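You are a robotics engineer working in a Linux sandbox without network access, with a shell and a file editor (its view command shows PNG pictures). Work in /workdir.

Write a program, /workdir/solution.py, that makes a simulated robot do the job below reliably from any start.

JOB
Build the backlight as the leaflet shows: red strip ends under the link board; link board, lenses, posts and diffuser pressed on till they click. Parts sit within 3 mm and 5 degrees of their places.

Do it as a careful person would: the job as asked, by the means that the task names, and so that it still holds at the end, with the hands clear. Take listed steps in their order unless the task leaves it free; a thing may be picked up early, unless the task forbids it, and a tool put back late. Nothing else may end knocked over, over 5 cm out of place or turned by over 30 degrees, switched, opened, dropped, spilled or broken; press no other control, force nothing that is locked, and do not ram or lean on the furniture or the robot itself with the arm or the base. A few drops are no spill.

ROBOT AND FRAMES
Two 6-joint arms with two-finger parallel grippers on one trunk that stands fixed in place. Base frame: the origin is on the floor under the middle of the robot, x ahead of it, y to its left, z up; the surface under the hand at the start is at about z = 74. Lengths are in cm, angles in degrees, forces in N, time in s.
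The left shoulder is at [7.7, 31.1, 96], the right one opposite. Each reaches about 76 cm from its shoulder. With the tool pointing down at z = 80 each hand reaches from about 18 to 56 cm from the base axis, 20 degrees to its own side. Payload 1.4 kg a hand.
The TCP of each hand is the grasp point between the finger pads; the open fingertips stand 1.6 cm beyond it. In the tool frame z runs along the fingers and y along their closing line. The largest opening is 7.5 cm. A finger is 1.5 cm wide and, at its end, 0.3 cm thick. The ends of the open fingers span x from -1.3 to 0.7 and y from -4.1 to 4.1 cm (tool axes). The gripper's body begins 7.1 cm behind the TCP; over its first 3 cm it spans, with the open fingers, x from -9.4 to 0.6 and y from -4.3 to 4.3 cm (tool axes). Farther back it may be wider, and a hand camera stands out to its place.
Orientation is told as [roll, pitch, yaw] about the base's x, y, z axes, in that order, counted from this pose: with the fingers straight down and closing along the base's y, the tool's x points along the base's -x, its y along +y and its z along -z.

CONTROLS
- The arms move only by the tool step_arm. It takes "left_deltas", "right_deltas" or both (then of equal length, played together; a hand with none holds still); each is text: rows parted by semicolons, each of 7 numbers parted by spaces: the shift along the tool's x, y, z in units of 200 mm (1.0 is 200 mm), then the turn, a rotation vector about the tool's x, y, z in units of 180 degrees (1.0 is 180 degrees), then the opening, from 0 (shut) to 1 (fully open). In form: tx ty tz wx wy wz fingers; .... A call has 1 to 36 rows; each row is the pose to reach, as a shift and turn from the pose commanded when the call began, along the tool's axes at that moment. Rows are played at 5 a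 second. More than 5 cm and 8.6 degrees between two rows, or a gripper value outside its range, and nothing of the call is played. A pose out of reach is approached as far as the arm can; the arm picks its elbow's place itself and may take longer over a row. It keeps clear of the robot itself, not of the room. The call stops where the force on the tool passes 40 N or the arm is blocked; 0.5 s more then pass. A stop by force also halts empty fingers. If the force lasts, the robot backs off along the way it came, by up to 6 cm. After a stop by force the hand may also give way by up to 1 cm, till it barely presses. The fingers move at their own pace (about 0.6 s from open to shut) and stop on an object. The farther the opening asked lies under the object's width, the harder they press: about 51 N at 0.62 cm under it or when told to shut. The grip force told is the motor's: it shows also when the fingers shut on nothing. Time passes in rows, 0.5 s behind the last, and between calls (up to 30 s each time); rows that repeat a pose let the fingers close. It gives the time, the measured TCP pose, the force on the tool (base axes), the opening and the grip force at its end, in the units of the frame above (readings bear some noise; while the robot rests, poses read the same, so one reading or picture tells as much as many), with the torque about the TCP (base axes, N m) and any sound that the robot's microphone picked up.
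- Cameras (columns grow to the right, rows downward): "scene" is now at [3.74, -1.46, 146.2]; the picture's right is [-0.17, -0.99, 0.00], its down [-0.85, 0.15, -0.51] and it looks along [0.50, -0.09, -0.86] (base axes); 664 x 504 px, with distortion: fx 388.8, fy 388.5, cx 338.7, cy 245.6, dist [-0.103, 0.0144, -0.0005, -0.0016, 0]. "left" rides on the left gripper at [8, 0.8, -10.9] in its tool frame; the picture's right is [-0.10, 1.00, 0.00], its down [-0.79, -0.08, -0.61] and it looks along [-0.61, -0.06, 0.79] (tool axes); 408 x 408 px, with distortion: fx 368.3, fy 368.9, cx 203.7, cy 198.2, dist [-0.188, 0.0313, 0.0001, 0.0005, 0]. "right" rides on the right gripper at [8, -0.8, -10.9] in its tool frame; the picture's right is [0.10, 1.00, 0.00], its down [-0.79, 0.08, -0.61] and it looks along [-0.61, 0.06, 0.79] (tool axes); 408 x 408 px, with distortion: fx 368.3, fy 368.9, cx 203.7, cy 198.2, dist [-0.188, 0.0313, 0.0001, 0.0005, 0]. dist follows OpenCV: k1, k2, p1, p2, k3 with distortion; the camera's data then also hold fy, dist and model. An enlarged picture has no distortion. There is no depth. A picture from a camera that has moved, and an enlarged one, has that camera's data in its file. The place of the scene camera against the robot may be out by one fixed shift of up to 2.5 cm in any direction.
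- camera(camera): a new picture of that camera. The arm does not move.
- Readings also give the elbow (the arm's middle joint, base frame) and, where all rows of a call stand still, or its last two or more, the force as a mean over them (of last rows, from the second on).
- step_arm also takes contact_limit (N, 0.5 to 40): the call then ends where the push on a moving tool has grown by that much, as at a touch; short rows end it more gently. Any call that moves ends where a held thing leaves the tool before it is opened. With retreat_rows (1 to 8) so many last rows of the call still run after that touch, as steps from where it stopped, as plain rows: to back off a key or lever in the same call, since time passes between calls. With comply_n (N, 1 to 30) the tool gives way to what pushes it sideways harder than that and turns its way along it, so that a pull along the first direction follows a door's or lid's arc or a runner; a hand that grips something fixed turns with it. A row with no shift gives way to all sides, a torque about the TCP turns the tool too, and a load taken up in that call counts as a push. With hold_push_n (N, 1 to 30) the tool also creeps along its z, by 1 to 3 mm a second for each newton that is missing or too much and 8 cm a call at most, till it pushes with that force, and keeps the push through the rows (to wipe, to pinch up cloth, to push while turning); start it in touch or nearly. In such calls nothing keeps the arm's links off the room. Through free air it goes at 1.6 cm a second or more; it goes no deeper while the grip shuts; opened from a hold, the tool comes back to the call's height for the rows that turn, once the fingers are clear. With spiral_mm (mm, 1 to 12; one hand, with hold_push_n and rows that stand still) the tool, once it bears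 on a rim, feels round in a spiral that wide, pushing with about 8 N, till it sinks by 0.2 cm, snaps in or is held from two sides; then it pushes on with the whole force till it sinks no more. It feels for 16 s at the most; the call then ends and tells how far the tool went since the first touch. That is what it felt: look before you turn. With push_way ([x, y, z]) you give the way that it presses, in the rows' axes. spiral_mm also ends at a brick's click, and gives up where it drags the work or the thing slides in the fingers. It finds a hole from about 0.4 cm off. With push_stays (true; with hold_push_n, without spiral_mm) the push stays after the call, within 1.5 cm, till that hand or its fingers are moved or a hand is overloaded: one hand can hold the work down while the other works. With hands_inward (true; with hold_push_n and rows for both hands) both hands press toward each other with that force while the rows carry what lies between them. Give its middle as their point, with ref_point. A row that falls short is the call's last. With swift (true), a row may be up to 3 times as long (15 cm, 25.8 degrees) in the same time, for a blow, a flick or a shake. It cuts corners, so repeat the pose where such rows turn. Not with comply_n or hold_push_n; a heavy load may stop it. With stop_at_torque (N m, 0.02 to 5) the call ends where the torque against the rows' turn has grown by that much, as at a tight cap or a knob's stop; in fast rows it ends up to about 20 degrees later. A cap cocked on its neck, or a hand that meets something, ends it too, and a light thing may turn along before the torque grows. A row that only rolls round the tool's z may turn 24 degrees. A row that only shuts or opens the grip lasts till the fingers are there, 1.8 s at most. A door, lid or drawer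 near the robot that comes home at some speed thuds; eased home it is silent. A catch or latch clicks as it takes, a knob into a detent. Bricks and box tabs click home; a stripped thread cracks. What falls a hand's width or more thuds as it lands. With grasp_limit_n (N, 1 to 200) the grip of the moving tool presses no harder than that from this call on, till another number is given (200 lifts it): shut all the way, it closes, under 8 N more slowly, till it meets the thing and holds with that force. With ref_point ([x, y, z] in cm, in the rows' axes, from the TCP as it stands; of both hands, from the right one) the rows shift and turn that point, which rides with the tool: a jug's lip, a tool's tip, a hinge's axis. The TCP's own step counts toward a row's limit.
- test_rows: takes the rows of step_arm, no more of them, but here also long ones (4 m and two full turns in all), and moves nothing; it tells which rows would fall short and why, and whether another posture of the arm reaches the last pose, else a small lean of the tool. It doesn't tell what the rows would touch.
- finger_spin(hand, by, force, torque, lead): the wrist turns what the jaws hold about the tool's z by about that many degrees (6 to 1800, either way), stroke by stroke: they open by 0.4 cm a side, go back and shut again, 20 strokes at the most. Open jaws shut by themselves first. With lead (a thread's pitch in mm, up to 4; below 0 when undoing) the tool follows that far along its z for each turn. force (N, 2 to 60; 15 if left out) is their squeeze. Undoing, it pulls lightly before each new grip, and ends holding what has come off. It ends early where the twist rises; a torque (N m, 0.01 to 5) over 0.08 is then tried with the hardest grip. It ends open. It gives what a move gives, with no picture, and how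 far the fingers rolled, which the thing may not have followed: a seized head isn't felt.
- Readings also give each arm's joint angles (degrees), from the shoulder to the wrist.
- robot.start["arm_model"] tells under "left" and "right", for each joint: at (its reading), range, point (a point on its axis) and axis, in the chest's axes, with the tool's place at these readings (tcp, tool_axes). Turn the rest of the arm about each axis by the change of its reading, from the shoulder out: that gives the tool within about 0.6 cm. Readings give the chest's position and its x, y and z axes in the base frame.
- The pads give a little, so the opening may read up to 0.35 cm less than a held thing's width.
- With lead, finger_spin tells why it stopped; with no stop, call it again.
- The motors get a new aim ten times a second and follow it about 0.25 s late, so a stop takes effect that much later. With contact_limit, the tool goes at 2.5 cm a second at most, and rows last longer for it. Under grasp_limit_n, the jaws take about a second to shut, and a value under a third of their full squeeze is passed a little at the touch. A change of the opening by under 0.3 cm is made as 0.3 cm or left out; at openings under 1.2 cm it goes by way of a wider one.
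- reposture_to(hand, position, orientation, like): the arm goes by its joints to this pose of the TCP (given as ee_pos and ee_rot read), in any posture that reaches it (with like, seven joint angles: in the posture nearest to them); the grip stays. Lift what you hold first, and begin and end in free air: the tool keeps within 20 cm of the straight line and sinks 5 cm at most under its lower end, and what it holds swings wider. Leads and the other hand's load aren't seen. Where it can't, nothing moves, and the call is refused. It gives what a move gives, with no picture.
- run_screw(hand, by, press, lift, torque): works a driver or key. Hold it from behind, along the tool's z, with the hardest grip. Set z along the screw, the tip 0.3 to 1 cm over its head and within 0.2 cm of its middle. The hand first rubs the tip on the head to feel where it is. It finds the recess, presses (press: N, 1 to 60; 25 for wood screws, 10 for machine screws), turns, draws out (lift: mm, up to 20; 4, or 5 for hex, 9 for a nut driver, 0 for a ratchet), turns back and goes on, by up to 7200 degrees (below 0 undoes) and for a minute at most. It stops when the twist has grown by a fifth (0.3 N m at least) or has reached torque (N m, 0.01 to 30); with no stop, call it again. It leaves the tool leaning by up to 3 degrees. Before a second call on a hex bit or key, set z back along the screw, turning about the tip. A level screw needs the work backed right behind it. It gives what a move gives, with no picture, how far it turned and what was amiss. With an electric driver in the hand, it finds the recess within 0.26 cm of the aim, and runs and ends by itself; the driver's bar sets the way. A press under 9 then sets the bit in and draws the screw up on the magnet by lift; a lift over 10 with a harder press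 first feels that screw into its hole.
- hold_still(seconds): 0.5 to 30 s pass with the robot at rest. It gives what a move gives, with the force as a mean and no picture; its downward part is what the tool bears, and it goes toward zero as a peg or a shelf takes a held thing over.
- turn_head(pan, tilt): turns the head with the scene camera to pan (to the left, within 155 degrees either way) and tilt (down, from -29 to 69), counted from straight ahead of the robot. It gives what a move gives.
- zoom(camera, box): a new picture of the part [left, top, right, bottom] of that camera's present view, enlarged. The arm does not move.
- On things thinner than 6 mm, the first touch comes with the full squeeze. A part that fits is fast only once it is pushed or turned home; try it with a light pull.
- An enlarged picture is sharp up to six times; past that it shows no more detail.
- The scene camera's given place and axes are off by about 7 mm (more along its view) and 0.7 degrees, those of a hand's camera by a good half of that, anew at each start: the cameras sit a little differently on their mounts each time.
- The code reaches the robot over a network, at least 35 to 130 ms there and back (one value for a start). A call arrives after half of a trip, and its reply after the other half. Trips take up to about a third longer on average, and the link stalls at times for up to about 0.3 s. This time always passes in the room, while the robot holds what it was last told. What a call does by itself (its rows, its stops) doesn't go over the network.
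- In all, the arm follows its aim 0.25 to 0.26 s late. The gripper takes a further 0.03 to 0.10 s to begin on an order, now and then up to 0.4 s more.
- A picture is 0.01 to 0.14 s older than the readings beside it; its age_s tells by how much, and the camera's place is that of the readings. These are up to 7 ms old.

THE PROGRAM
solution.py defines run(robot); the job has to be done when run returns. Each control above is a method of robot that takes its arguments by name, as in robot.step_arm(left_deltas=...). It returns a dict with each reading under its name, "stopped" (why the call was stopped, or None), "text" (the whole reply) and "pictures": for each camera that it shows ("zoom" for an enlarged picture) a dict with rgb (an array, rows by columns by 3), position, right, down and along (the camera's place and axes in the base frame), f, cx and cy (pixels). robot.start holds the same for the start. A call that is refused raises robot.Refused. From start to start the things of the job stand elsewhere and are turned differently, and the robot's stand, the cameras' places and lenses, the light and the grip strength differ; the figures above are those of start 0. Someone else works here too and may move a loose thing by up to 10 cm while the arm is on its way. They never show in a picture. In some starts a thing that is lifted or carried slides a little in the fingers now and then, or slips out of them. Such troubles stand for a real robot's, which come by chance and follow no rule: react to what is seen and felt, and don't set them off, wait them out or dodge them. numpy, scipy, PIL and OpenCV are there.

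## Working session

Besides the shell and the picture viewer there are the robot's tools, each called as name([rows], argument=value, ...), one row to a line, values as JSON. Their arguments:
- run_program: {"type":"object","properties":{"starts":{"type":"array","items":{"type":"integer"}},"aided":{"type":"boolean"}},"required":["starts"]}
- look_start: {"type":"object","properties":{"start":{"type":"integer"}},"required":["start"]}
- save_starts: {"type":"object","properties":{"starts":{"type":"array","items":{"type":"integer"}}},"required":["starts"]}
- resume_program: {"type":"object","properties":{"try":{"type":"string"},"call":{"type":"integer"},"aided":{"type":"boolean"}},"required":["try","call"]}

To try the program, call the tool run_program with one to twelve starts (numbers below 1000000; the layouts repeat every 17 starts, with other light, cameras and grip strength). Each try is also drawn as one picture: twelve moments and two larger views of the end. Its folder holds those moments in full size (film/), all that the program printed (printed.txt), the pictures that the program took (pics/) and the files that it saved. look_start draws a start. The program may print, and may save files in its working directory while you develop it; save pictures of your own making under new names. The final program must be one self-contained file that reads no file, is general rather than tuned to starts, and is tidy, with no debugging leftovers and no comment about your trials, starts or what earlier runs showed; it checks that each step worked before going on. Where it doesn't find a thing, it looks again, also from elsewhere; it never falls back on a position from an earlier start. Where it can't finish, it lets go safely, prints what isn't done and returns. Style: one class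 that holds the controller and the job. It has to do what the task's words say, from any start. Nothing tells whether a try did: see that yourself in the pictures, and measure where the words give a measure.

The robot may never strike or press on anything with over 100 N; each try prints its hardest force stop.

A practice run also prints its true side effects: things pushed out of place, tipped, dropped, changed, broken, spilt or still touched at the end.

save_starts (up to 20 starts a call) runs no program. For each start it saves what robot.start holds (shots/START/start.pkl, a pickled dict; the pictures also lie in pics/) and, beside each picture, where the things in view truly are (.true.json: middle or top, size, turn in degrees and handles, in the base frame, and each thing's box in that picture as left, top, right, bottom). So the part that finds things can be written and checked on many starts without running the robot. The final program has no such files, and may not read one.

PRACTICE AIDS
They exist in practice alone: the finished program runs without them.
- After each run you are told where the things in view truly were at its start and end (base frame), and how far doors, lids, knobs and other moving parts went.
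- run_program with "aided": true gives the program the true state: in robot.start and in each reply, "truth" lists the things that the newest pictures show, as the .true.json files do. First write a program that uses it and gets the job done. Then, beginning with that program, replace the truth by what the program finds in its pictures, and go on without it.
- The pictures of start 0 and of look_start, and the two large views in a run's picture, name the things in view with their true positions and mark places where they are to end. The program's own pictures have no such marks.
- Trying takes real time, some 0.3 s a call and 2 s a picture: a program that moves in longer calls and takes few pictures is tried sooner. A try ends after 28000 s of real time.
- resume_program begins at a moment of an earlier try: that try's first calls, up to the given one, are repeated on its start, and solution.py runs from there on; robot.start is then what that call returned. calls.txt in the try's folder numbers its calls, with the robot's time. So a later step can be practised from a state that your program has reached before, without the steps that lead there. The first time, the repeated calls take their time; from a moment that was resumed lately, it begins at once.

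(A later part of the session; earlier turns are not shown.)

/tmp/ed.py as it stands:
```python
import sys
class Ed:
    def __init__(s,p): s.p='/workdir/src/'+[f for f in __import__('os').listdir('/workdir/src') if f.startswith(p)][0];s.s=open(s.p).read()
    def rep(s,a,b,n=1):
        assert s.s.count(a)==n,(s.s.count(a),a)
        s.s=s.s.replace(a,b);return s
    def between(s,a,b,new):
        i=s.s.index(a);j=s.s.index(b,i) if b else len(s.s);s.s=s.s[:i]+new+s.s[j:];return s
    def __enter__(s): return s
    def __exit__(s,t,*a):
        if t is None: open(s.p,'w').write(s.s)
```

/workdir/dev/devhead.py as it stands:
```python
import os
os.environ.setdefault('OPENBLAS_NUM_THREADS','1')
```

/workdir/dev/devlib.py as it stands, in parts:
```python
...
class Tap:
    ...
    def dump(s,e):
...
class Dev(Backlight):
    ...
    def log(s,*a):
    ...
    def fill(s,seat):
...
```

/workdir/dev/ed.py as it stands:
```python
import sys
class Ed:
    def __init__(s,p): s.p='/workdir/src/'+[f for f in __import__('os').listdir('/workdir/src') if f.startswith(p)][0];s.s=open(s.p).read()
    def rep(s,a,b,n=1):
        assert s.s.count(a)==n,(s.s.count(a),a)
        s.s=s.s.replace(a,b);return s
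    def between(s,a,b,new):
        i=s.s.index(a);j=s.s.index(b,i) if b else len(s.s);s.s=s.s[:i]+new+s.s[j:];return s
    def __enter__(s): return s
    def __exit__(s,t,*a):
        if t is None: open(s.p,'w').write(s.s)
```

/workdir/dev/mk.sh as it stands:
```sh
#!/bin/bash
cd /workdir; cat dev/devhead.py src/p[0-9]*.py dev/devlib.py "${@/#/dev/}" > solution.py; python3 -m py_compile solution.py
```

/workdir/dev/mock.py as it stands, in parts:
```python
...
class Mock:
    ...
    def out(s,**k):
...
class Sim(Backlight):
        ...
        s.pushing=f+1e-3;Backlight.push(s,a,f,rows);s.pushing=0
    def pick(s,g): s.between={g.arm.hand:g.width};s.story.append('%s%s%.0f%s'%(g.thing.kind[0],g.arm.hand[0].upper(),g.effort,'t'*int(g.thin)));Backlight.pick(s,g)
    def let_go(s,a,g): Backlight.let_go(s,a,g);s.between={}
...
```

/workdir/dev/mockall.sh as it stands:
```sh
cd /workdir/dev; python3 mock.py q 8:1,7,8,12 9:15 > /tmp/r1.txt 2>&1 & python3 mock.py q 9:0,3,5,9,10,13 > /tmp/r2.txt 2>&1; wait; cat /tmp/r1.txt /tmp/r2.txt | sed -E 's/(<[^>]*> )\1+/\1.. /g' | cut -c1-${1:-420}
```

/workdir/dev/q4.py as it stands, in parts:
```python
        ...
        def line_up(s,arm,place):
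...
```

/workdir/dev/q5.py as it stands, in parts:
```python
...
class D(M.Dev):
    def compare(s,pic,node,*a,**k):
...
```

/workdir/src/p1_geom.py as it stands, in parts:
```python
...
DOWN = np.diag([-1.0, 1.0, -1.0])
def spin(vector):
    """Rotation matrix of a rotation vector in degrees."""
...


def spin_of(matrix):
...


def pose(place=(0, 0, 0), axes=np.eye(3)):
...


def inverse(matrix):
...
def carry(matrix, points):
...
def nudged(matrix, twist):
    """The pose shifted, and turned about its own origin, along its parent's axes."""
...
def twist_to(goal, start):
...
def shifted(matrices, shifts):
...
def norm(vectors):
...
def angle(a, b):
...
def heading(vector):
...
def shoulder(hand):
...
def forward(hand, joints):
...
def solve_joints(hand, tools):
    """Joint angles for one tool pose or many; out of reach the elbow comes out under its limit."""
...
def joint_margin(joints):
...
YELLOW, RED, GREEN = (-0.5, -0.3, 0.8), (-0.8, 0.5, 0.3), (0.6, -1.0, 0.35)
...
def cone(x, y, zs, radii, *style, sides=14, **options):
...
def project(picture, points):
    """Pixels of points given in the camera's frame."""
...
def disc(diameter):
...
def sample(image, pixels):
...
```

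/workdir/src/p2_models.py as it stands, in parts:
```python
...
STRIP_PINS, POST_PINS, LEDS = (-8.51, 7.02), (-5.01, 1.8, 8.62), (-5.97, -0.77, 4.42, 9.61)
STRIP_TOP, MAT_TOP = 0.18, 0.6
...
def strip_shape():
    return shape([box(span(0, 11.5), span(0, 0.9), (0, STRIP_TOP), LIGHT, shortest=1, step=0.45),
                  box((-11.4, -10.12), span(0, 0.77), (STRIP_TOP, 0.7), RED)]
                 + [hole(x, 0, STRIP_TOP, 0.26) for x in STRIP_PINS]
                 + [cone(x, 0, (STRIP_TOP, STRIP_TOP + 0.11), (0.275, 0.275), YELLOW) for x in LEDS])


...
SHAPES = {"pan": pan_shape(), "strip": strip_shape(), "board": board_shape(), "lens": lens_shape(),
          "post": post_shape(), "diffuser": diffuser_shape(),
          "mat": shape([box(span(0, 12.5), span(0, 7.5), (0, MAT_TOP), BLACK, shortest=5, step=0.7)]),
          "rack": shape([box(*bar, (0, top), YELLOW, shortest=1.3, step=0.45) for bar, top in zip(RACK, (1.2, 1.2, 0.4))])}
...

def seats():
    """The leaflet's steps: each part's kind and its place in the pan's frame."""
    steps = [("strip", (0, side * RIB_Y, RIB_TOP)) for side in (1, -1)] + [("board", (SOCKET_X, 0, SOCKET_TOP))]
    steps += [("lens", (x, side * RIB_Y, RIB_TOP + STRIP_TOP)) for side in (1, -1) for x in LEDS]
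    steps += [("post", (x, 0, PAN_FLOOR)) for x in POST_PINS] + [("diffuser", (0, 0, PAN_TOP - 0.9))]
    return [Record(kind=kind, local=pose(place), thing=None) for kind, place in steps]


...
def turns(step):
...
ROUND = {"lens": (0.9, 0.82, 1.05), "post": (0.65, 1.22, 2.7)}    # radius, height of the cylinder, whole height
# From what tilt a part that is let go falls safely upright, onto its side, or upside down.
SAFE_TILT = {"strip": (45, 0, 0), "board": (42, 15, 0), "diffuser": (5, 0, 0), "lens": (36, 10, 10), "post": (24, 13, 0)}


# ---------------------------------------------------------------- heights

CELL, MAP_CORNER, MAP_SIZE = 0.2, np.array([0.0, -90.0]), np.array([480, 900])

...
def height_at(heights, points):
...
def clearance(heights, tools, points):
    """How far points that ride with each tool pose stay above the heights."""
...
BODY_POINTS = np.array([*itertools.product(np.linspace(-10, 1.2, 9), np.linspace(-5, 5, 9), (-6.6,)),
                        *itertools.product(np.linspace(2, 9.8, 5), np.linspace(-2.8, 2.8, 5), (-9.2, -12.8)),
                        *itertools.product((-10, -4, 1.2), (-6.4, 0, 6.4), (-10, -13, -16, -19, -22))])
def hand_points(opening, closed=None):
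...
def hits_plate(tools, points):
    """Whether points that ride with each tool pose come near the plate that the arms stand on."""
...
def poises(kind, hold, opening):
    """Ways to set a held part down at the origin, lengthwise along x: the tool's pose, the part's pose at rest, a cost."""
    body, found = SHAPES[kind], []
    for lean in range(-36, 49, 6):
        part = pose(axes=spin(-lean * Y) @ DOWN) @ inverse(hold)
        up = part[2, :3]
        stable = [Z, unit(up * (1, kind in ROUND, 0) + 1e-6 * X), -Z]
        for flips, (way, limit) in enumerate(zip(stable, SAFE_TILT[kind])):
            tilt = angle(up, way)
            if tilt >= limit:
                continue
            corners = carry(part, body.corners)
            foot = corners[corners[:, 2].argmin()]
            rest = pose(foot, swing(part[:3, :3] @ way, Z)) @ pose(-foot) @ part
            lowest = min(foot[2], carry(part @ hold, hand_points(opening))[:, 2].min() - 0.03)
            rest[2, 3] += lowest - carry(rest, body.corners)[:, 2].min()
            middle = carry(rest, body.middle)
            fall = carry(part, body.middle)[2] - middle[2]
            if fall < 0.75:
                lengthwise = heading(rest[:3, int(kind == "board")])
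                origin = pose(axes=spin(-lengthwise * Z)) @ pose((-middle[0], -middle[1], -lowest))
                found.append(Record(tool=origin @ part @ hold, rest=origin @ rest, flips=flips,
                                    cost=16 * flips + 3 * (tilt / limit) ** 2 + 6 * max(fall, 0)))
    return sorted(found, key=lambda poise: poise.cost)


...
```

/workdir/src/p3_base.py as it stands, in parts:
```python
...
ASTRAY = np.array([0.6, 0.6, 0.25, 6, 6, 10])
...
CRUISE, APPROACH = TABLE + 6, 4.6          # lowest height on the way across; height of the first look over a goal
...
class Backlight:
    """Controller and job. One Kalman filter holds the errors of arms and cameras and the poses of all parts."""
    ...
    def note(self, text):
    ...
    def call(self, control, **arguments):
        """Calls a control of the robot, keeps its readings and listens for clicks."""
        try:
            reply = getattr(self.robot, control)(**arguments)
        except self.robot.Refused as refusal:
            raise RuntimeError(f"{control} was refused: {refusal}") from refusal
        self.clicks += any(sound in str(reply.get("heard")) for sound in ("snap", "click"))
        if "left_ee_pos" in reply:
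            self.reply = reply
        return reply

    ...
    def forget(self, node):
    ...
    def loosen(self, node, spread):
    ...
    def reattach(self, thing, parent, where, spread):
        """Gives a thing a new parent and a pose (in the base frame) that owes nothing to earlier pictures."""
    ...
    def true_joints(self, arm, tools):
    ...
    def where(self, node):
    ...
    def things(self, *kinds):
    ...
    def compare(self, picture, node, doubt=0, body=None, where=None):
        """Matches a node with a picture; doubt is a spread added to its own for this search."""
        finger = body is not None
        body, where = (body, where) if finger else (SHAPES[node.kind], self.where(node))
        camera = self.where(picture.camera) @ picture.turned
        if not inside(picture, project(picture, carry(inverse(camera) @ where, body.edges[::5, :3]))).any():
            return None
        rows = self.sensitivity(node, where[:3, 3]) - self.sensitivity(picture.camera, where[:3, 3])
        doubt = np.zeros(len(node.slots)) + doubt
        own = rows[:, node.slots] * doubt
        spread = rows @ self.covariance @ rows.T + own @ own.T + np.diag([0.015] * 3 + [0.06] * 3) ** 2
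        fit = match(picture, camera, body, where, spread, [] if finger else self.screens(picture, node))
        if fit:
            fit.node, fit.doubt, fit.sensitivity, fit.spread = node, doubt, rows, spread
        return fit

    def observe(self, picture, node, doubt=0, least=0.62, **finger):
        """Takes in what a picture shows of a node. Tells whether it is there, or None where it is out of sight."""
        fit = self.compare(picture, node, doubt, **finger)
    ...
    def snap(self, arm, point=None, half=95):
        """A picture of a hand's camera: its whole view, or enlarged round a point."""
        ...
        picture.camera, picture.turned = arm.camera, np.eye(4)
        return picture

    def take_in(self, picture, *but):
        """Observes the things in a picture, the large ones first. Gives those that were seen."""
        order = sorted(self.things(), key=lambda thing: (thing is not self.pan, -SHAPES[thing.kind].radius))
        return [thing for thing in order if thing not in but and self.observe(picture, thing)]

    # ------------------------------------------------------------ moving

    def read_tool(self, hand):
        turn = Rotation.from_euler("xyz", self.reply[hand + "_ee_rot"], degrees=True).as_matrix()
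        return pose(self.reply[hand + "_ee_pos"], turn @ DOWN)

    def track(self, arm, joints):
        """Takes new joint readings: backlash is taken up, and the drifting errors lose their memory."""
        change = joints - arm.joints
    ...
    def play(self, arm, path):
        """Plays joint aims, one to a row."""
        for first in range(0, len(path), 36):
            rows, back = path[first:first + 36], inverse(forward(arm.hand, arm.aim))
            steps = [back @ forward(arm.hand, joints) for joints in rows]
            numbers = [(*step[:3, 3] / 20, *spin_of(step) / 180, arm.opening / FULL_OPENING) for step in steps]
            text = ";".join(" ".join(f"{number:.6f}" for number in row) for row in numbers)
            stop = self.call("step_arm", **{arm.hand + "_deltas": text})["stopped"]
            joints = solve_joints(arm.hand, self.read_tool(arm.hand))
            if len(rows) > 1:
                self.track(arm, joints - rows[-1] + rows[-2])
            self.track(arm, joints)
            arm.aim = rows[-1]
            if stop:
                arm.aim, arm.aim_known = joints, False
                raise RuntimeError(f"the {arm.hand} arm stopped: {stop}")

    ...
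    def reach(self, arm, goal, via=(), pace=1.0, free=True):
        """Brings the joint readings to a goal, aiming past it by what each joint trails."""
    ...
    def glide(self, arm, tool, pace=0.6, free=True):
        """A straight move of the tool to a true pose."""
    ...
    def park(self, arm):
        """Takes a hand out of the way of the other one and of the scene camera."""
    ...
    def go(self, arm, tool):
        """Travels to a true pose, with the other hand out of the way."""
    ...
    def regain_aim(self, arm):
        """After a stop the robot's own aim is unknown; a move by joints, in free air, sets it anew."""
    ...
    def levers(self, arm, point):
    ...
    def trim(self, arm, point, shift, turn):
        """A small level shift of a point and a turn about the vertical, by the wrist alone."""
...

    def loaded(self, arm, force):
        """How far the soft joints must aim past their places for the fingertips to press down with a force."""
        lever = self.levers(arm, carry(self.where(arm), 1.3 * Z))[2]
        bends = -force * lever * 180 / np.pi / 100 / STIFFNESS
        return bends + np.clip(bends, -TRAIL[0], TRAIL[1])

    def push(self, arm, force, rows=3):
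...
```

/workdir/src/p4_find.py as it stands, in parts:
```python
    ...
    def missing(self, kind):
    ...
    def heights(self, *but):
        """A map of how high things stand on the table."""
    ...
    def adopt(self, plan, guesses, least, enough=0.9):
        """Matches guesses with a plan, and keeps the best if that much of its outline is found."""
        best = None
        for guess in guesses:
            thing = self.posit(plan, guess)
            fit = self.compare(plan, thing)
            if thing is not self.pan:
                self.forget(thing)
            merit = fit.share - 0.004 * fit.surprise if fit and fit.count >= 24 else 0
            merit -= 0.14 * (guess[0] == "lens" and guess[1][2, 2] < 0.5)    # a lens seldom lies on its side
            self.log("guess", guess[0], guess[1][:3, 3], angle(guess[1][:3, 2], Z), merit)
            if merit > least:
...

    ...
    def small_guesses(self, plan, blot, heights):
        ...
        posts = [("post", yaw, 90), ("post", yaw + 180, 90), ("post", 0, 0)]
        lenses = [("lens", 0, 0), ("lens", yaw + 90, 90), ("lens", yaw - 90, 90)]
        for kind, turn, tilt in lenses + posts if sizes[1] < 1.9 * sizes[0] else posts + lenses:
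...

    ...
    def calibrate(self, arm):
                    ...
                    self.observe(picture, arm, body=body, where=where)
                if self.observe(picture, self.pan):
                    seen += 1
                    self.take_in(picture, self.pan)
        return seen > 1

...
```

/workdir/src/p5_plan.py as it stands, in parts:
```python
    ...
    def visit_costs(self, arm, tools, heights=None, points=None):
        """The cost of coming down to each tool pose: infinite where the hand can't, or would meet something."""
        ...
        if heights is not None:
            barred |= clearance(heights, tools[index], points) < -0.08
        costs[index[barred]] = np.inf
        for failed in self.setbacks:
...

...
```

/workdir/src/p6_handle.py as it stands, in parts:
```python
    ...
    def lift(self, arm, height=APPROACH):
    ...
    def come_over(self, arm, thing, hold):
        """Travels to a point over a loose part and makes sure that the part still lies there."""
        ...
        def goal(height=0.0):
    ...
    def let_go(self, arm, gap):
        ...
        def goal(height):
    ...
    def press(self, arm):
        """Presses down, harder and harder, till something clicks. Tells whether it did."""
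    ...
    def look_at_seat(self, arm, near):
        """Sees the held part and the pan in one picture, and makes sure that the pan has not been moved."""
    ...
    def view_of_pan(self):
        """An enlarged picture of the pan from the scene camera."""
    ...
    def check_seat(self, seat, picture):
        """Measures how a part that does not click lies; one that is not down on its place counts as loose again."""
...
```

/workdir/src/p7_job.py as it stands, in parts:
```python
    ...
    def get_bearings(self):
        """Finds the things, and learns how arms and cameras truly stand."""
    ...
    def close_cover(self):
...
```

View /tmp/a.png

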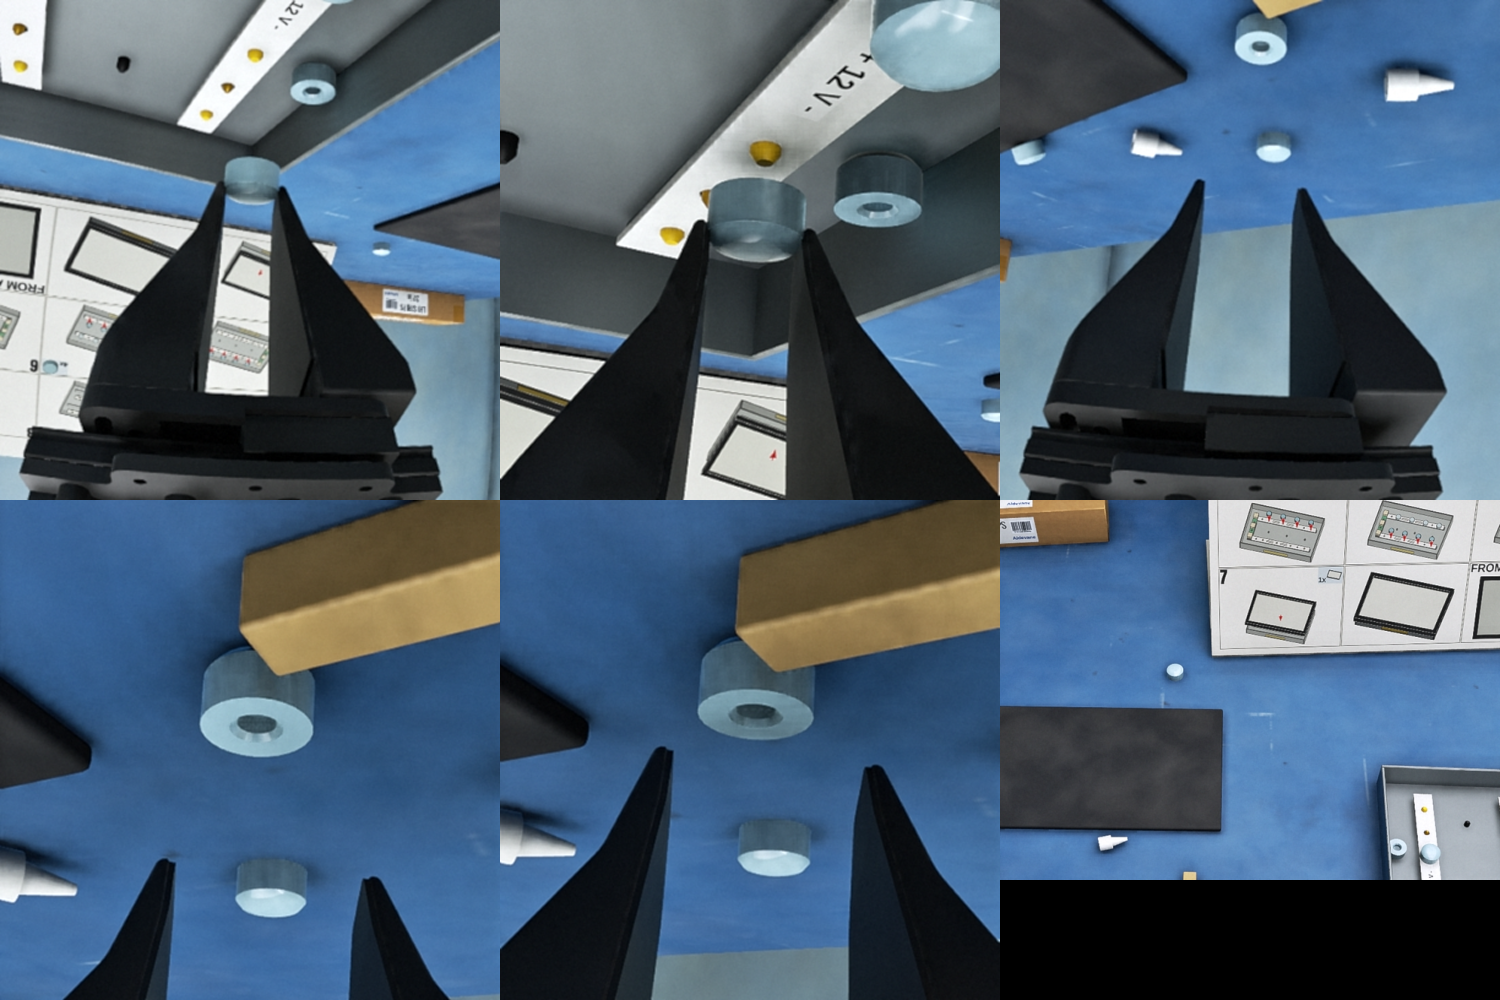

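```bash
cd /workdir/dev
python3 - <<'E'
from ed import Ed
with Ed('p2') as e:
    e.rep("""                 + [cone(x, 0, (STRIP_TOP, STRIP_TOP + 0.11), (0.275, 0.275), YELLOW) for x in LEDS])""",
"""                 + [cone(x, 0, (STRIP_TOP, STRIP_TOP + 0.13), (0.275, 0.275), YELLOW) for x in LEDS]
                 + [cone(x, 0, (STRIP_TOP + 0.13, STRIP_TOP + 0.31), (0.26, 0.13)) for x in LEDS])""")
    e.rep('''"lens": (36, 10, 10)''','''"lens": (36, 14, 14)''')
    e.rep('''

# ---------------------------------------------------------------- heights''','''# How high over its seat a part begins to be guided, and how hard it may have to be pressed.
ENTRY = {"strip": 0.25, "board": 0.27, "lens": 0.25, "post": 0.3, "diffuser": 0.75}
PUSH = {"strip": 5, "board": 34, "lens": 20, "post": 30, "diffuser": 5}


# ---------------------------------------------------------------- heights''')
    e.rep('''        for flips, (way, limit) in enumerate(zip(stable, SAFE_TILT[kind])):
            tilt = angle(up, way)
            if tilt >= limit:
                continue
''','''        for flips, (way, limit) in enumerate(zip(stable, SAFE_TILT[kind])):
            part = pose(axes=spin(np.clip(90 - angle(leaning[:3, :3] @ way, Y), -12, 12) * X)) @ leaning
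            tilt = angle(part[2, :3], way)
            if tilt >= limit:
                continue
''')
    e.rep('''        part = pose(axes=spin(-lean * Y) @ DOWN) @ inverse(hold)
        up = part[2, :3]
''','''        leaning = pose(axes=spin(-lean * Y) @ DOWN) @ inverse(hold)
        up = leaning[2, :3]
''')
with Ed('p3') as e:
    e.rep('''            stop = self.call("step_arm", **{arm.hand + "_deltas": text})["stopped"]
''','''            reply = self.call("step_arm", **{arm.hand + "_deltas": text})
            stop = reply["stopped"] or ("out of reach" in reply["text"] and "a pose is out of reach")
''')
    e.rep('''        self.clicks += any(sound in str(reply.get("heard")) for sound in ("snap", "click"))
''','''        heard = str(reply.get("heard"))
        self.clicks += ("snap" in heard or "click" in heard) - ("pop" in heard)
''')
    e.rep('''            fit.node, fit.doubt, fit.sensitivity, fit.spread = node, doubt, rows, spread
        return fit
''','''            fit.node, fit.doubt, fit.sensitivity, fit.spread = node, doubt, rows, spread
            if node.kind == "lens" and node.parent is None and not right_way_up(picture, camera, nudged(where, fit.twist)):
                fit.share *= 0.6
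        return fit
''')
    e.between('''    def take_in(''','''    # ------------------------------------------------------------ moving''','''    def take_in(self, picture, target=None):
        """Observes the things in a picture, the large ones first, and drops small ones that are plainly not there."""
        seen = []
        for thing in sorted(self.things(), key=lambda thing: (thing is not self.pan, -SHAPES[thing.kind].radius)):
            verdict = None if thing.parent in self.arms.values() else self.observe(picture, thing)
            seen += [thing] if verdict else []
            if verdict is False and thing.kind in ROUND and thing.parent is None and thing is not target:
                if self.observe(picture, thing, ASTRAY, least=0.7) is False:
                    self.forget(thing)
                    self.up_to_date &= self.missing(thing.kind) <= 0
        return seen

''')
    e.rep('''    def loaded(self, arm, force):''','''    def lowered(self, arm, where, drop):
        """Where a pose that rides with the hand gets to when the shoulder alone lowers it."""
        lever = self.levers(arm, where[:3, 3])[:, 1]
        return nudged(where, -drop * lever / lever[2])

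    def lower(self, arm, point, drop):
        """Lowers a point by the shoulder alone: that way no joint can run ahead of another."""
        self.reach(arm, arm.joints - np.eye(6)[1] * drop / self.levers(arm, point)[2, 1], pace=0.4, free=False)

    def loaded(self, arm, force):''')
with Ed('p2') as e:
    e.rep('''def seats():''','''def right_way_up(picture, camera, where):
    """Whether a lens shows its dark hole just when its pose says so."""
    face = carry(where, 0.5 * Z) + 0.45 * Z
    rings = face + np.array([0.2, 0.65])[:, None, None] * turns(15)[:, :3, 0]
    inner, outer = np.median(sample(picture.smooth, project(picture, carry(inverse(camera), rings)))[..., 1], axis=1)
    return abs(where[2, 2]) < 0.8 or (inner < 0.86 * outer) == (where[2, 2] < 0)


def seats():''')
with Ed('p4') as e:
    e.rep('''lenses = [("lens", 0, 0), ("lens", yaw + 90, 90), ("lens", yaw - 90, 90)]''','''lenses = [("lens", 0, 0), ("lens", 0, 180), ("lens", yaw + 90, 90), ("lens", yaw - 90, 90)]''')
    e.rep('''guess[1][2, 2] < 0.5)    # a lens seldom''','''abs(guess[1][2, 2]) < 0.5)    # a lens seldom''')
    e.rep('''                if self.observe(picture, self.pan):
                    seen += 1
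                    self.take_in(picture, self.pan)
''','''                if self.compare(picture, self.pan) and self.pan in self.take_in(picture):
                    seen += 1
''') if 0 else None
with Ed('p5') as e:
    e.rep('''            barred |= clearance(heights, tools[index], points) < -0.08
''','''            overlap = -clearance(heights, tools[index], points)
            costs[index] += 30 * np.maximum(overlap - 0.05, 0)
            barred |= overlap > 0.25
''')
E
grep -n "take_in" ../src/*.py
```

```text
../src/p3_base.py:233:    def take_in(self, picture, target=None):
../src/p4_find.py:236:                self.take_in(picture)
../src/p4_find.py:253:                    self.take_in(picture, self.pan)
../src/p6_handle.py:12:        if thing in self.take_in(picture) or self.observe(picture, thing, ASTRAY, least=0.75) is not False:
../src/p6_handle.py:33:            self.take_in(self.snap(arm, goal()[:3, 3]))
../src/p6_handle.py:85:        self.take_in(picture, thing)
../src/p6_handle.py:106:        self.take_in(self.snap(arm, self.where(thing)[:3, 3]))
../src/p6_handle.py:219:        self.take_in(picture, thing)
```

```bash
cd /workdir/dev; python3 - <<'E'
from ed import Ed
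with Ed('p3') as e:
    e.between('''    def take_in(''','''    # ------------------------------------------------------------ moving''','''    def take_in(self, picture, but=None):
        """Observes the things in a picture, the large ones first, and drops small ones that are plainly not there."""
        for thing in sorted(self.things(), key=lambda thing: (thing is not self.pan, -SHAPES[thing.kind].radius)):
            if thing is not but and self.observe(picture, thing) is False and thing.kind in ROUND and not thing.parent:
                if self.observe(picture, thing, ASTRAY, least=0.7) is False:
                    self.forget(thing)
                    self.up_to_date &= self.missing(thing.kind) <= 0

    def look_at(self, arm, thing, point=None, half=95):
        """Takes in a new picture, with one thing last. Tells whether that one is there, or None."""
        picture = self.snap(arm, point, half)
        self.take_in(picture, thing)
        return picture, self.observe(picture, thing)

''')
with Ed('p6') as e:
    e.rep('''        picture = self.snap(arm)
        if thing in self.take_in(picture) or self.observe(picture, thing, ASTRAY, least=0.75) is not False:
''','''        picture, seen = self.look_at(arm, thing)
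        if seen or self.observe(picture, thing, ASTRAY, least=0.75) is not False:
''')
    e.rep('''        arm.opening = grasp.opening
        self.come_over(arm, thing, grasp.hold)
''','''        arm.opening = grasp.opening
        self.setbacks.append(goal())
        self.come_over(arm, thing, grasp.hold)
''')
    e.rep('''        self.setbacks.append(goal())
        for height in (1.5, 0.6):
            self.glide(arm, goal(height))
            self.take_in(self.snap(arm, goal()[:3, 3]))
''','''        for height in (1.5, 0.6):
            self.glide(arm, goal(height))
            self.look_at(arm, thing, goal()[:3, 3])
''')
    e.rep('''        if grasp.thin:
            self.push(arm, 3)
''','''        if twist_to(goal(), self.where(arm))[2] < -0.6:
            raise RuntimeError(f"something keeps the fingers from the {thing.kind}")
        if grasp.thin:
            self.push(arm, 3)
        if thing.kind in ROUND:    # its size in a close view tells how far off it is
            self.look_at(arm, thing, carry(self.where(thing), SHAPES[thing.kind].middle), 55)
''')
    e.rep('''        self.take_in(self.snap(arm, self.where(thing)[:3, 3]))
''','''        self.look_at(arm, thing, self.where(thing)[:3, 3])
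''')
    e.between('''    def press(self''','''    def look_at_seat''','''    def press(self, arm, hardest):
        """Presses down, harder and harder, till something clicks. Tells whether it did."""
        before = self.clicks
        try:
            for force in np.linspace(8, hardest, int(hardest / 7) + 1):
                self.push(arm, force)
                self.log("push", force, self.reply[arm.hand + "_ft_force"], self.clicks - before)
                if self.clicks > before or norm(self.reply[arm.hand + "_ft_force"]) > 36:
                    break
            self.push(arm, 0.5, rows=2)
        except RuntimeError as stop:
            self.note(stop)
        return self.clicks > before

''')
    e.between('''    def line_up(self''','''    def check_seat''','''    def line_up(self, arm, entry):
        """Brings the held part, by looking and trimming, to where the shoulder will lower it into its place."""
        thing = arm.grasp.thing
        lever = 0 if thing.kind in ROUND else np.radians(0.7 * SHAPES[thing.kind].radius)
        for attempt in range(7):
            self.look_at_seat(arm, near=True)
            where = self.where(thing)
            height = where[2, 3] - entry()[2, 3]
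            miss = twist_to(entry(), self.lowered(arm, where, height))
            self.log("miss", height, miss)
            if not 0.22 < height < 0.9 or norm(miss[:2]) > 0.5 or norm(miss[3:5]) > (1 if lever > 0.1 else 3):
                if height < 0.9:
                    self.lift(arm, 1.2)
                self.glide(arm, self.lowered(arm, entry(), -HOVER) @ inverse(thing.local))
            elif norm(miss[:2]) + lever * abs(miss[5]) > 0.06 + 0.015 * attempt:
                self.trim(arm, where[:3, 3], miss[:3], miss[5] * (lever > 0))
            else:
                return
        raise RuntimeError(f"the {thing.kind} can't be lined up")

    def install(self, arm, seat, turn):
        """Takes the held part to its seat, presses it home and lets go."""
        thing = arm.grasp.thing

        def place(height=ENTRY[seat.kind]):
            return shifted(self.where(self.pan) @ seat.local @ turn, height * Z)

        self.setbacks.append(place(0) @ inverse(thing.local))
        self.go(arm, place(APPROACH) @ inverse(thing.local))
        self.look_at_seat(arm, near=False)
        tool = place(0) @ inverse(thing.local)
        if (clearance(self.heights(), tool, hand_points(arm.grasp.width)) < -0.3
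                or joint_margin(self.true_joints(arm, tool)) < 0.3):
            raise RuntimeError(f"the {thing.kind} has turned in the fingers")
        self.glide(arm, shifted(self.lowered(arm, place(), -HOVER), 0.9 * Z) @ inverse(thing.local))
        self.look_at_seat(arm, near=True)
        self.glide(arm, self.lowered(arm, place(), -HOVER) @ inverse(thing.local))
        self.line_up(arm, place)
        before = self.clicks
        self.lower(arm, self.where(thing)[:3, 3], twist_to(self.where(thing), place(-0.15))[2])
        self.log("down", twist_to(self.where(thing), place(0)))
        self.look_at_seat(arm, near=True)
        self.log("seen down", twist_to(self.where(thing), place(0)))
        if self.clicks == before and norm(twist_to(self.where(thing), place(0))[:2]) > 0.3:
            raise RuntimeError(f"the {thing.kind} came down beside its place")
        if seat.kind in ("strip", "diffuser"):
            self.push(arm, PUSH[seat.kind])
            self.log("pushed", twist_to(self.where(thing), place(0)))
            if twist_to(self.where(thing), place(0))[2] > 0.28 + 0.3 * (seat.kind == "diffuser"):
                raise RuntimeError(f"the {thing.kind} does not go down")
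            self.push(arm, 0.5, rows=2)
        elif self.clicks == before and not self.press(arm, PUSH[seat.kind]):
            raise RuntimeError(f"the {thing.kind} did not click")
        self.let_go(arm, 0.6)
        self.reattach(thing, self.pan, place(0), 0.02)
        self.loosen(self.pan, (0.03, 0.03, 0, 0, 0, 0.1))
        seat.thing = thing
        self.setbacks.pop()
        self.lift(arm)
        if seat.kind == "strip":
            self.check_seat(seat, self.snap(arm))

''')
    e.rep("clicked = self.press(best.arm)","clicked = self.press(best.arm, 36)")
with Ed('p3') as e:
    e.rep('''SIGHT = np''','''HOVER = 0.55                               # height over its entry at which a part is lined up
SIGHT = np''')
E
cat > x1.py <<'E'
class Exp(Dev):
    def blocked(s,arm,point,lean,forces):
        axes=spin(heading(point-shoulder(arm.hand))*Z)@spin(-lean*Y)@DOWN;tool=pose(point-1.6*axes[:,2],axes)
        if not np.isfinite(s.visit_costs(arm,tool[None])[0]): s.log('unreachable',point,lean);return
        arm.opening=0.;s.go(arm,shifted(tool,2*Z));s.glide(arm,shifted(tool,-.3*Z),.4,free=False)
        try:
            for f in forces:
                j=arm.joints+s.loaded(arm,f);t=twist_to(forward(arm.hand,j),forward(arm.hand,arm.joints));s.push(arm,f)
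                t=twist_to(forward(arm.hand,arm.aim),forward(arm.hand,arm.joints))
                s.log('B',lean,f,norm(t[:3]),norm(t[3:]),s.reply[arm.hand+'_ft_force'])
            s.push(arm,.5)
        except RuntimeError as e: s.log('B',lean,f,norm(t[:3]),norm(t[3:]),'STOP',str(e)[-70:])
        s.lift(arm)
    def build(s):
        s.get_bearings()
        try:
            s.fill(s.seats[-1]);s.close_cover();s.log('CLOSED')
        except RuntimeError as e: s.note(e)
        for a in s.arms.values(): s.park(a)
        s.view_of_pan()
        a=s.arms['left'];H=s.heights();H=cv2.dilate(np.where(s.bare,H,99).astype(np.float32),disc(25))
        for r,lean,forces in((50,0,range(14,38,2)),(40,40,range(12,38,2)),(33,45,range(12,38,2))):
            for az in range(-40,40,5):
                p=shoulder('left')*(1,1,0)+spin(az*Z)@X*r;p[2]=height_at(H,p)
                if p[2]<74.7: s.blocked(a,p,lean,forces);break
        s.park(a);s.regain_aim(a)
        rng=np.random.default_rng(int(s.robot.start['right_ee_pos'][0]*100));out=[];back=inverse(forward('left',a.aim))
        while len(out)<250:
            p=np.array([rng.uniform(14,36),rng.uniform(-5,50),rng.uniform(75,84)])
            t=pose(p,spin(rng.uniform(-180,180)*Z)@spin(-rng.uniform(-40,50)*Y)@DOWN);j=solve_joints('left',t)
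            if joint_margin(j)<2 or j[0]>75 or hits_plate(shifted(t,2.5*X),BODY_POINTS): continue
            T=[shifted(t,np.array([6,0,0])),t]
            o=s.robot.test_rows(left_deltas=';'.join(' '.join('%.5f'%v for v in (*(back@t)[:3,3]/20,*spin_of(back@t)/180,.4)) for t in T))
            out.append((t,o['text']))
        pickle.dump(out,open('tests.pk','wb'))
Dev=Exp
E
bash mk.sh x1.py; bash mockall.sh 2>&1 | cut -c1-250
```

```text
1 cpu 25 t 873 calls 436 pics 256 sL9 | sL10 v0@3.2 sL-19 | bR12 v0@0.0 bR1 | lL0 | lL0 | lL1 | lR2 | lL1 | lL1 | lL2 | lL3 | pL3 v0@0.0 pR0 | pL3 v0@0.0 pR1 | pL3 v0@0.0 pR1 | dR1 <the diffuser came down beside its place> v0@0.0 dR2 <the diffuser ca
7 cpu 34 t 869 calls 433 pics 258 sR4 | sL8 v0@3.2 sL-19 | bL1 | lR1 | lR0 | lR4 | lR4 | lL1 | lL1 | lL2 | lL5 | pL4 v0@0.0 pR1 | pR0 v1@0.0 pR3 v0@0.0 pR0 | pL6 v1@0.0 pL3 v0@0.0 pR0 | dR2 <the diffuser came down beside its place> .. v0@0.0 dR3 <the
8 cpu 86 t 1073 calls 560 pics 309 sL1 v0@0.0 sR2t | sL8 v0@0.0 sR5t | bL3 | lR0 | lR1 | lR8 | lL0 v0@0.0 lR1 | lL0 v0@0.0 lR0 | lL0 v0@0.0 lR0 | lL0 v0@0.0 lR0 | lL1 v0@0.0 lR1 | pL5 v0@0.0 pR0 | pL5 v0@0.0 pR0 | pR6 v0@0.0 pR0 | dR1 <the diffuser c
12 cpu 21 t 709 calls 353 pics 231 sL2 | sL5 | bL3 | lL1 | lL1 | lL2 | lL2 | lL2 | lL3 | DRAG lL5 | DRAG lL5 | pL6 v0@0.0 pL0 | pL5 v0@0.0 pR0 | pL1 v1@0.0 pR4 v0@0.0 pR0 | dR0 <the diffuser came down beside its place> .. <gave up on the diffuser> 1 
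15 cpu 22 t 733 calls 368 pics 227 sR2 | sR2 | bL5 v0@0.0 bR0 | lR0 | lR0 | lR1 | lR2 | lR2 | lR3 | lR3 | lL2 | pL4 v0@0.0 pR0 | pL5 v0@0.0 pR0 | pL0 v1@0.0 pR3 v0@0.0 pR0 <the post came down beside its place> .. v0@0.0 pR0 <the post came down beside
0 cpu 39 t 973 calls 494 pics 284 sL3 | sL5 | DRAG bL9 | lR0 | lL1 | lL2 | lR4 | lL2 | lR3 | lL0 v0@0.0 lR0 | lL6 v0@0.0 lR0 | pL4 v0@0.0 pR0 | pL4 v0@0.0 pR0 | pR5 v0@0.0 pR0 | dR1 <the diffuser came down beside its place> v0@0.0 dR0 <the diffuser c
3 cpu 48 t 897 calls 448 pics 266 sR2 | sR12 | bR2 | lR2 | lR3 | lR4 | lL0 v0@0.0 lR0 | lL1 | lL1 | lL1 | lL2 | pL0 v1@0.0 pR4 v0@0.0 pR0 | pL0 v1@0.0 pR4 v0@0.0 pR0 | pL1 v1@0.0 pR5 v0@0.0 pR0 | dR1 <the diffuser came down beside its place> v0@0.0 d
5 cpu 35 t 894 calls 458 pics 271 sL2 | sL10 v0@3.2 sL-19 | bL1 | lR0 | lR0 | lR1 | lR1 | lL0 | lL0 | lR2 | lL1 | pL4 v0@0.0 pL0 | pL0 v1@0.0 pR3 v1@0.0 pR3 v0@0.0 pR0 | pR12 v1@0.0 pR3 v0@0.0 pR0 | dR0 <the diffuser came down beside its place> .. v0
9 cpu 28 t 895 calls 432 pics 261 sR1 | sL1t v0@1.2 sR1 | bR1 | lR0 | lR2 | lR1 | lR1 | lL2 | lR3 | lR5 | lL4 v0@0.0 lR0 | pL5 v0@0.0 pR0 | pR2 v1@0.0 pR1 v0@0.0 pR0 | DRAG pL11 v1@0.0 pR3 v0@0.0 pR0 | dR1 <the diffuser came down beside its place> ..
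10 cpu 28 t 688 calls 334 pics 210 sL3 | sL1 v0@0.0 sR2t | bL2 | lR0 | lR2 | lL2 | lL3 | lL3 | lR5 | lL0 v0@0.0 lR0 | DRAG lL7 v0@0.0 lR0 | pR3 v0@0.0 pR0 <the post came down beside its place> .. v0@0.0 pR0 <the post came down beside its place> .. v0
13 cpu 30 t 870 calls 422 pics 263 sR1 | sR1 | bR1 | lR0 | lR1 | lR3 | lL1 | lR3 | lL1 v0@0.0 lR0 | lL4 | lL4 | pL3 v0@0.0 pR0 | DRAG pR3 v1@0.0 pR2 v0@0.0 pR0 | DRAG pR10 v1@0.0 pR3 v0@0.0 pR0 | dR0 <the diffuser came down beside its place> .. v0@0.
```

```bash
cd /workdir/dev; python3 - <<'E'
from ed import Ed
with Ed('p6') as e:
    e.rep('''        self.lower(arm, self.where(thing)[:3, 3], twist_to(self.where(thing), place(-0.15))[2])
''','''        self.lower(arm, self.where(thing)[:3, 3], twist_to(self.where(thing), place())[2] + 0.4)
        if seat.kind == "diffuser":
            self.glide(arm, place(-0.1) @ inverse(thing.local), 0.4, free=False)
''')
s=open('mock.py').read()
s=s.replace("    def pick(s,g)","    def lower(s,a,p,d): Backlight.lower(s,a,p,d-.25)\n    def pick(s,g)")
open('mock.py','w').write(s)
E
python3 mock.py q 9:15 | cut -c1-300; bash mk.sh x1.py
```

```text
15 cpu 17 t 635 calls 314 pics 185 sR2 | sR2 | bL5 v0@0.0 bR0 | lR0 | lR0 | lR1 | lR2 | lR2 | lR3 | lR3 | lL2 | pL4 v0@0.0 pR0 | pL5 v0@0.0 pR0 | pL0 v1@0.0 pR3 v0@0.0 pR0 | dR4 | <done> 4 ['tall right [ 50.06 -43.86  83.82]']
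```

run_program(starts=[5,9,15,12], aided=true)

```text
start 5: the program ran to its end; ended at 179 s after 353 calls; force stops 0; side effects: none; picture: runs/014_start5/film.png
truly, at the start (base frame, cm): backlight pan middle [38.2, -7.8, 75.6], turned -91.0 degrees; light strip middle [19.6, 19.0, 75.6], turned -89.0 degrees; light strip middle [25.0, 19.1, 75.6], turned -89.0 degrees; link board middle [51.0, 17.7, 75.0], turned 80.0 degrees; frosted lens middle [53.0, 23.6, 74.5], turned -76.0 degrees; frosted lens middle [25.5, 1.6, 74.5], turned -151.0 degrees; frosted lens middle [54.7, -5.1, 74.5], turned -29.0 degrees; frosted lens middle [24.3, -9.3, 74.5], turned 10.0 degrees; frosted lens middle [49.8, 1.3, 74.5], turned 169.0 degrees; frosted lens middle [32.0, 25.7, 74.5], turned -161.0 degrees; frosted lens middle [32.0, 12.8, 74.5], turned 8.0 degrees; support post middle [30.0, 34.8, 74.6], turned 22.0 degrees; support post middle [36.1, 6.5, 74.6], turned -88.0 degrees; support post middle [46.3, 39.3, 74.6], turned 77.0 degrees; framed diffuser middle [37.6, -40.7, 75.0], turned -177.0 degrees; strip rest middle [22.3, 19.1, 74.6], turned -89.0 degrees
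truly, at the end (base frame, cm): backlight pan middle [38.2, -7.8, 75.6], turned -91.0 degrees; light strip middle [19.6, 19.0, 75.6], turned -89.0 degrees; light strip middle [25.0, 19.1, 75.6], turned -89.0 degrees; link board middle [51.8, 17.4, 75.1], turned 82.0 degrees; frosted lens middle [53.0, 23.6, 74.5], turned -76.0 degrees; frosted lens middle [25.5, 1.6, 74.5], turned -151.0 degrees; frosted lens middle [54.7, -5.1, 74.5], turned -29.0 degrees; frosted lens middle [24.3, -9.3, 74.5], turned 10.0 degrees; frosted lens middle [49.8, 1.3, 74.5], turned 169.0 degrees; frosted lens middle [32.0, 25.7, 74.5], turned -161.0 degrees; frosted lens middle [32.0, 12.8, 74.5], turned 8.0 degrees; frosted lens middle [58.8, 33.2, 74.5], turned 128.0 degrees; support post middle [30.0, 34.8, 74.6], turned 22.0 degrees; support post middle [36.1, 6.5, 74.6], turned -88.0 degrees; support post middle [46.3, 39.3, 74.6], turned 77.0 degrees; framed diffuser middle [38.2, -7.8, 77.4], turned -91.0 degrees
filled 1 t 152.7

start 9: the program ran to its end; ended at 138 s after 95 calls; force stops 0; side effects: none; picture: runs/014_start9/film.png
truly, at the start (base frame, cm): backlight pan middle [44.7, -23.7, 75.6], turned -91.0 degrees; light strip middle [37.1, 6.6, 75.3], turned 96.0 degrees; light strip middle [46.1, 29.8, 74.4], turned 175.0 degrees; link board middle [29.4, -19.7, 74.5], turned -11.0 degrees; frosted lens middle [48.1, 0.6, 75.1], turned 178.0 degrees; frosted lens middle [32.3, -9.8, 74.5], turned -53.0 degrees; frosted lens middle [44.4, 20.4, 75.1], turned -79.0 degrees; frosted lens middle [54.1, -7.2, 74.5], turned -29.0 degrees; frosted lens middle [53.7, 23.6, 74.9], turned -74.0 degrees; frosted lens middle [65.2, 7.2, 74.5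], turned -83.0 degrees; frosted lens middle [64.6, -13.5, 74.5], turned 158.0 degrees; frosted lens middle [27.0, 13.6, 74.5], turned 16.0 degrees; support post middle [72.5, 17.2, 74.6], turned 39.0 degrees; support post middle [44.4, -2.2, 74.8], turned -105.0 degrees; support post middle [59.3, -16.2, 74.6], turned 152.0 degrees; framed diffuser middle [53.1, -54.0, 75.0], turned -86.0 degrees
truly, at the end (base frame, cm): backlight pan middle [44.6, -23.7, 75.6], turned -91.0 degrees; light strip middle [37.1, 6.6, 75.3], turned 96.0 degrees; light strip middle [46.1, 29.8, 74.4], turned 175.0 degrees; link board middle [29.4, -19.7, 74.5], turned -11.0 degrees; frosted lens middle [48.1, 0.6, 75.1], turned 178.0 degrees; frosted lens middle [32.3, -9.8, 74.5], turned -53.0 degrees; frosted lens middle [54.1, -7.2, 74.5], turned -29.0 degrees; frosted lens middle [53.7, 23.6, 74.9], turned -74.0 degrees; frosted lens middle [65.2, 7.2, 74.5], turned -83.0 degrees; frosted lens middle [64.6, -13.5, 74.5], turned 158.0 degrees; frosted lens middle [27.0, 13.6, 74.5], turned 16.0 degrees; support post middle [72.5, 17.2, 74.6], turned 39.0 degrees; support post middle [44.4, -2.2, 74.8], turned -105.0 degrees; support post middle [59.3, -16.2, 74.6], turned 152.0 degrees; framed diffuser middle [44.6, -23.7, 77.4], turned 89.0 degrees; strip rest middle [35.0, 11.0, 74.6], turned -90.0 degrees
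^^^^^^^^^^^^^^^^^^^^^
  File "solution.py", line 1094, in reach
    self.play(arm, rows + rows[-1:])
    ~~~~~~~~~^^^^^^^^^^^^^^^^^^^^^^^
  File "solution.py", line 1071, in play
    raise RuntimeError(f"the {arm.hand} arm stopped: {stop}")
RuntimeError: the left arm stopped: a pose is out of reach

filled 1 t 138.0

start 15: the program ran to its end; ended at 145 s after 102 calls; force stops 0; side effects: none; picture: runs/014_start15/film.png
truly, at the start (base frame, cm): backlight pan middle [42.4, -26.4, 75.6], turned -159.0 degrees; light strip middle [30.7, 12.0, 75.6], turned -84.0 degrees; light strip middle [36.0, 12.6, 75.6], turned -84.0 degrees; link board middle [60.7, 26.1, 74.9], turned 167.0 degrees; frosted lens middle [42.2, 17.5, 74.5], turned 80.0 degrees; frosted lens middle [51.6, -5.8, 74.5], turned -83.0 degrees; frosted lens middle [60.5, -16.4, 74.5], turned 86.0 degrees; frosted lens middle [46.0, -8.2, 74.5], turned 116.0 degrees; frosted lens middle [55.8, 23.2, 75.1], turned -170.0 degrees; frosted lens middle [54.2, 6.3, 75.1], turned -66.0 degrees; frosted lens middle [56.1, -5.3, 74.5], turned 27.0 degrees; frosted lens middle [31.7, -6.7, 74.5], turned -66.0 degrees; support post middle [44.6, 30.0, 74.6], turned 155.0 degrees; support post middle [65.1, 11.0, 74.6], turned -52.0 degrees; support post middle [36.4, -9.1, 74.6], turned -67.0 degrees; framed diffuser middle [64.7, -57.6, 75.0], turned -47.0 degrees
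truly, at the end (base frame, cm): backlight pan middle [42.4, -26.4, 75.6], turned -159.0 degrees; light strip middle [30.7, 12.0, 75.6], turned -84.0 degrees; light strip middle [36.0, 12.6, 75.6], turned -84.0 degrees; link board middle [60.7, 26.1, 74.9], turned 167.0 degrees; frosted lens middle [51.6, -5.8, 74.5], turned -83.0 degrees; frosted lens middle [60.5, -16.4, 74.5], turned 86.0 degrees; frosted lens middle [46.0, -8.2, 74.5], turned 116.0 degrees; frosted lens middle [55.8, 23.2, 75.1], turned -170.0 degrees; frosted lens middle [54.2, 6.3, 75.1], turned -66.0 degrees; frosted lens middle [56.1, -5.3, 74.5], turned 27.0 degrees; frosted lens middle [31.7, -6.7, 74.5], turned -66.0 degrees; support post middle [65.1, 11.0, 74.6], turned -52.0 degrees; support post middle [36.4, -9.1, 74.6], turned -67.0 degrees; framed diffuser middle [42.4, -26.4, 77.4], turned 21.0 degrees; strip rest middle [33.3, 12.3, 74.6], turned -84.0 degrees; parts board middle [52.5, 11.0, 74.3], turned -90.0 degrees
^^^^^^^^^^^^^^^^^^^^^
  File "solution.py", line 1094, in reach
    self.play(arm, rows + rows[-1:])
    ~~~~~~~~~^^^^^^^^^^^^^^^^^^^^^^^
  File "solution.py", line 1071, in play
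    raise RuntimeError(f"the {arm.hand} arm stopped: {stop}")
RuntimeError: the left arm stopped: a pose is out of reach

filled 1 t 144.9

start 12: the program ran to its end; ended at 8 s after 9 calls; force stops 0; side effects: none; picture: runs/014_start12/film.png
truly, at the start (base frame, cm): backlight pan middle [45.2, -0.9, 75.6], turned -96.0 degrees; light strip middle [31.6, 30.1, 75.6], turned -80.0 degrees; light strip middle [41.9, 33.5, 74.8], turned -115.0 degrees; link board middle [61.4, 16.3, 74.9], turned 43.0 degrees; frosted lens middle [37.5, 16.3, 74.5], turned -52.0 degrees; frosted lens middle [67.4, 30.3, 74.5], turned -34.0 degrees; frosted lens middle [42.7, 49.0, 74.5], turned 154.0 degrees; frosted lens middle [29.9, 7.6, 74.5], turned -68.0 degrees; frosted lens middle [74.1, 23.6, 74.5], turned 110.0 degrees; frosted lens middle [58.6, 8.8, 74.5], turned -26.0 degrees; frosted lens middle [57.0, 53.6, 74.5], turned -9.0 degrees; support post middle [56.5, 24.4, 75.2], turned -82.0 degrees; support post middle [54.9, 43.6, 75.2], turned 23.0 degrees; support post middle [53.1, 27.2, 75.2], turned 12.0 degrees; framed diffuser middle [46.0, -37.8, 75.0], turned 170.0 degrees; strip rest middle [34.2, 30.6, 74.6], turned -80.0 degrees
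truly, at the end (base frame, cm): backlight pan middle [45.2, -0.9, 75.6], turned -96.0 degrees; light strip middle [31.6, 30.1, 75.6], turned -80.0 degrees; light strip middle [41.9, 33.5, 74.8], turned -115.0 degrees; link board middle [61.4, 16.3, 74.9], turned 43.0 degrees; frosted lens middle [37.5, 16.3, 74.5], turned -52.0 degrees; frosted lens middle [67.4, 30.3, 74.5], turned -34.0 degrees; frosted lens middle [42.7, 49.0, 74.5], turned 154.0 degrees; frosted lens middle [29.9, 7.6, 74.5], turned -68.0 degrees; frosted lens middle [74.1, 23.6, 74.5], turned 110.0 degrees; frosted lens middle [74.4, 38.8, 74.5], turned -151.0 degrees; frosted lens middle [58.6, 8.8, 74.5], turned -26.0 degrees; frosted lens middle [57.0, 53.6, 74.5], turned -9.0 degrees; support post middle [56.5, 24.4, 75.2], turned -82.0 degrees; support post middle [54.9, 43.6, 75.2], turned 23.0 degrees; support post middle [53.1, 27.2, 75.2], turned 12.0 degrees; framed diffuser middle [46.0, -37.8, 75.0], turned 170.0 degrees
ht.survey(s);s.log('SURVEY moved',r,{k:s.missing(k) for k in COUNT if s.missing(k)});return r
  File "solution.py", line 1386, in survey
    moved = self.find_pan(plan)
  File "solution.py", line 1377, in find_pan
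    raise RuntimeError("the pan is not in view")
RuntimeError: the pan is not in view

filled 0 t 7.5
```

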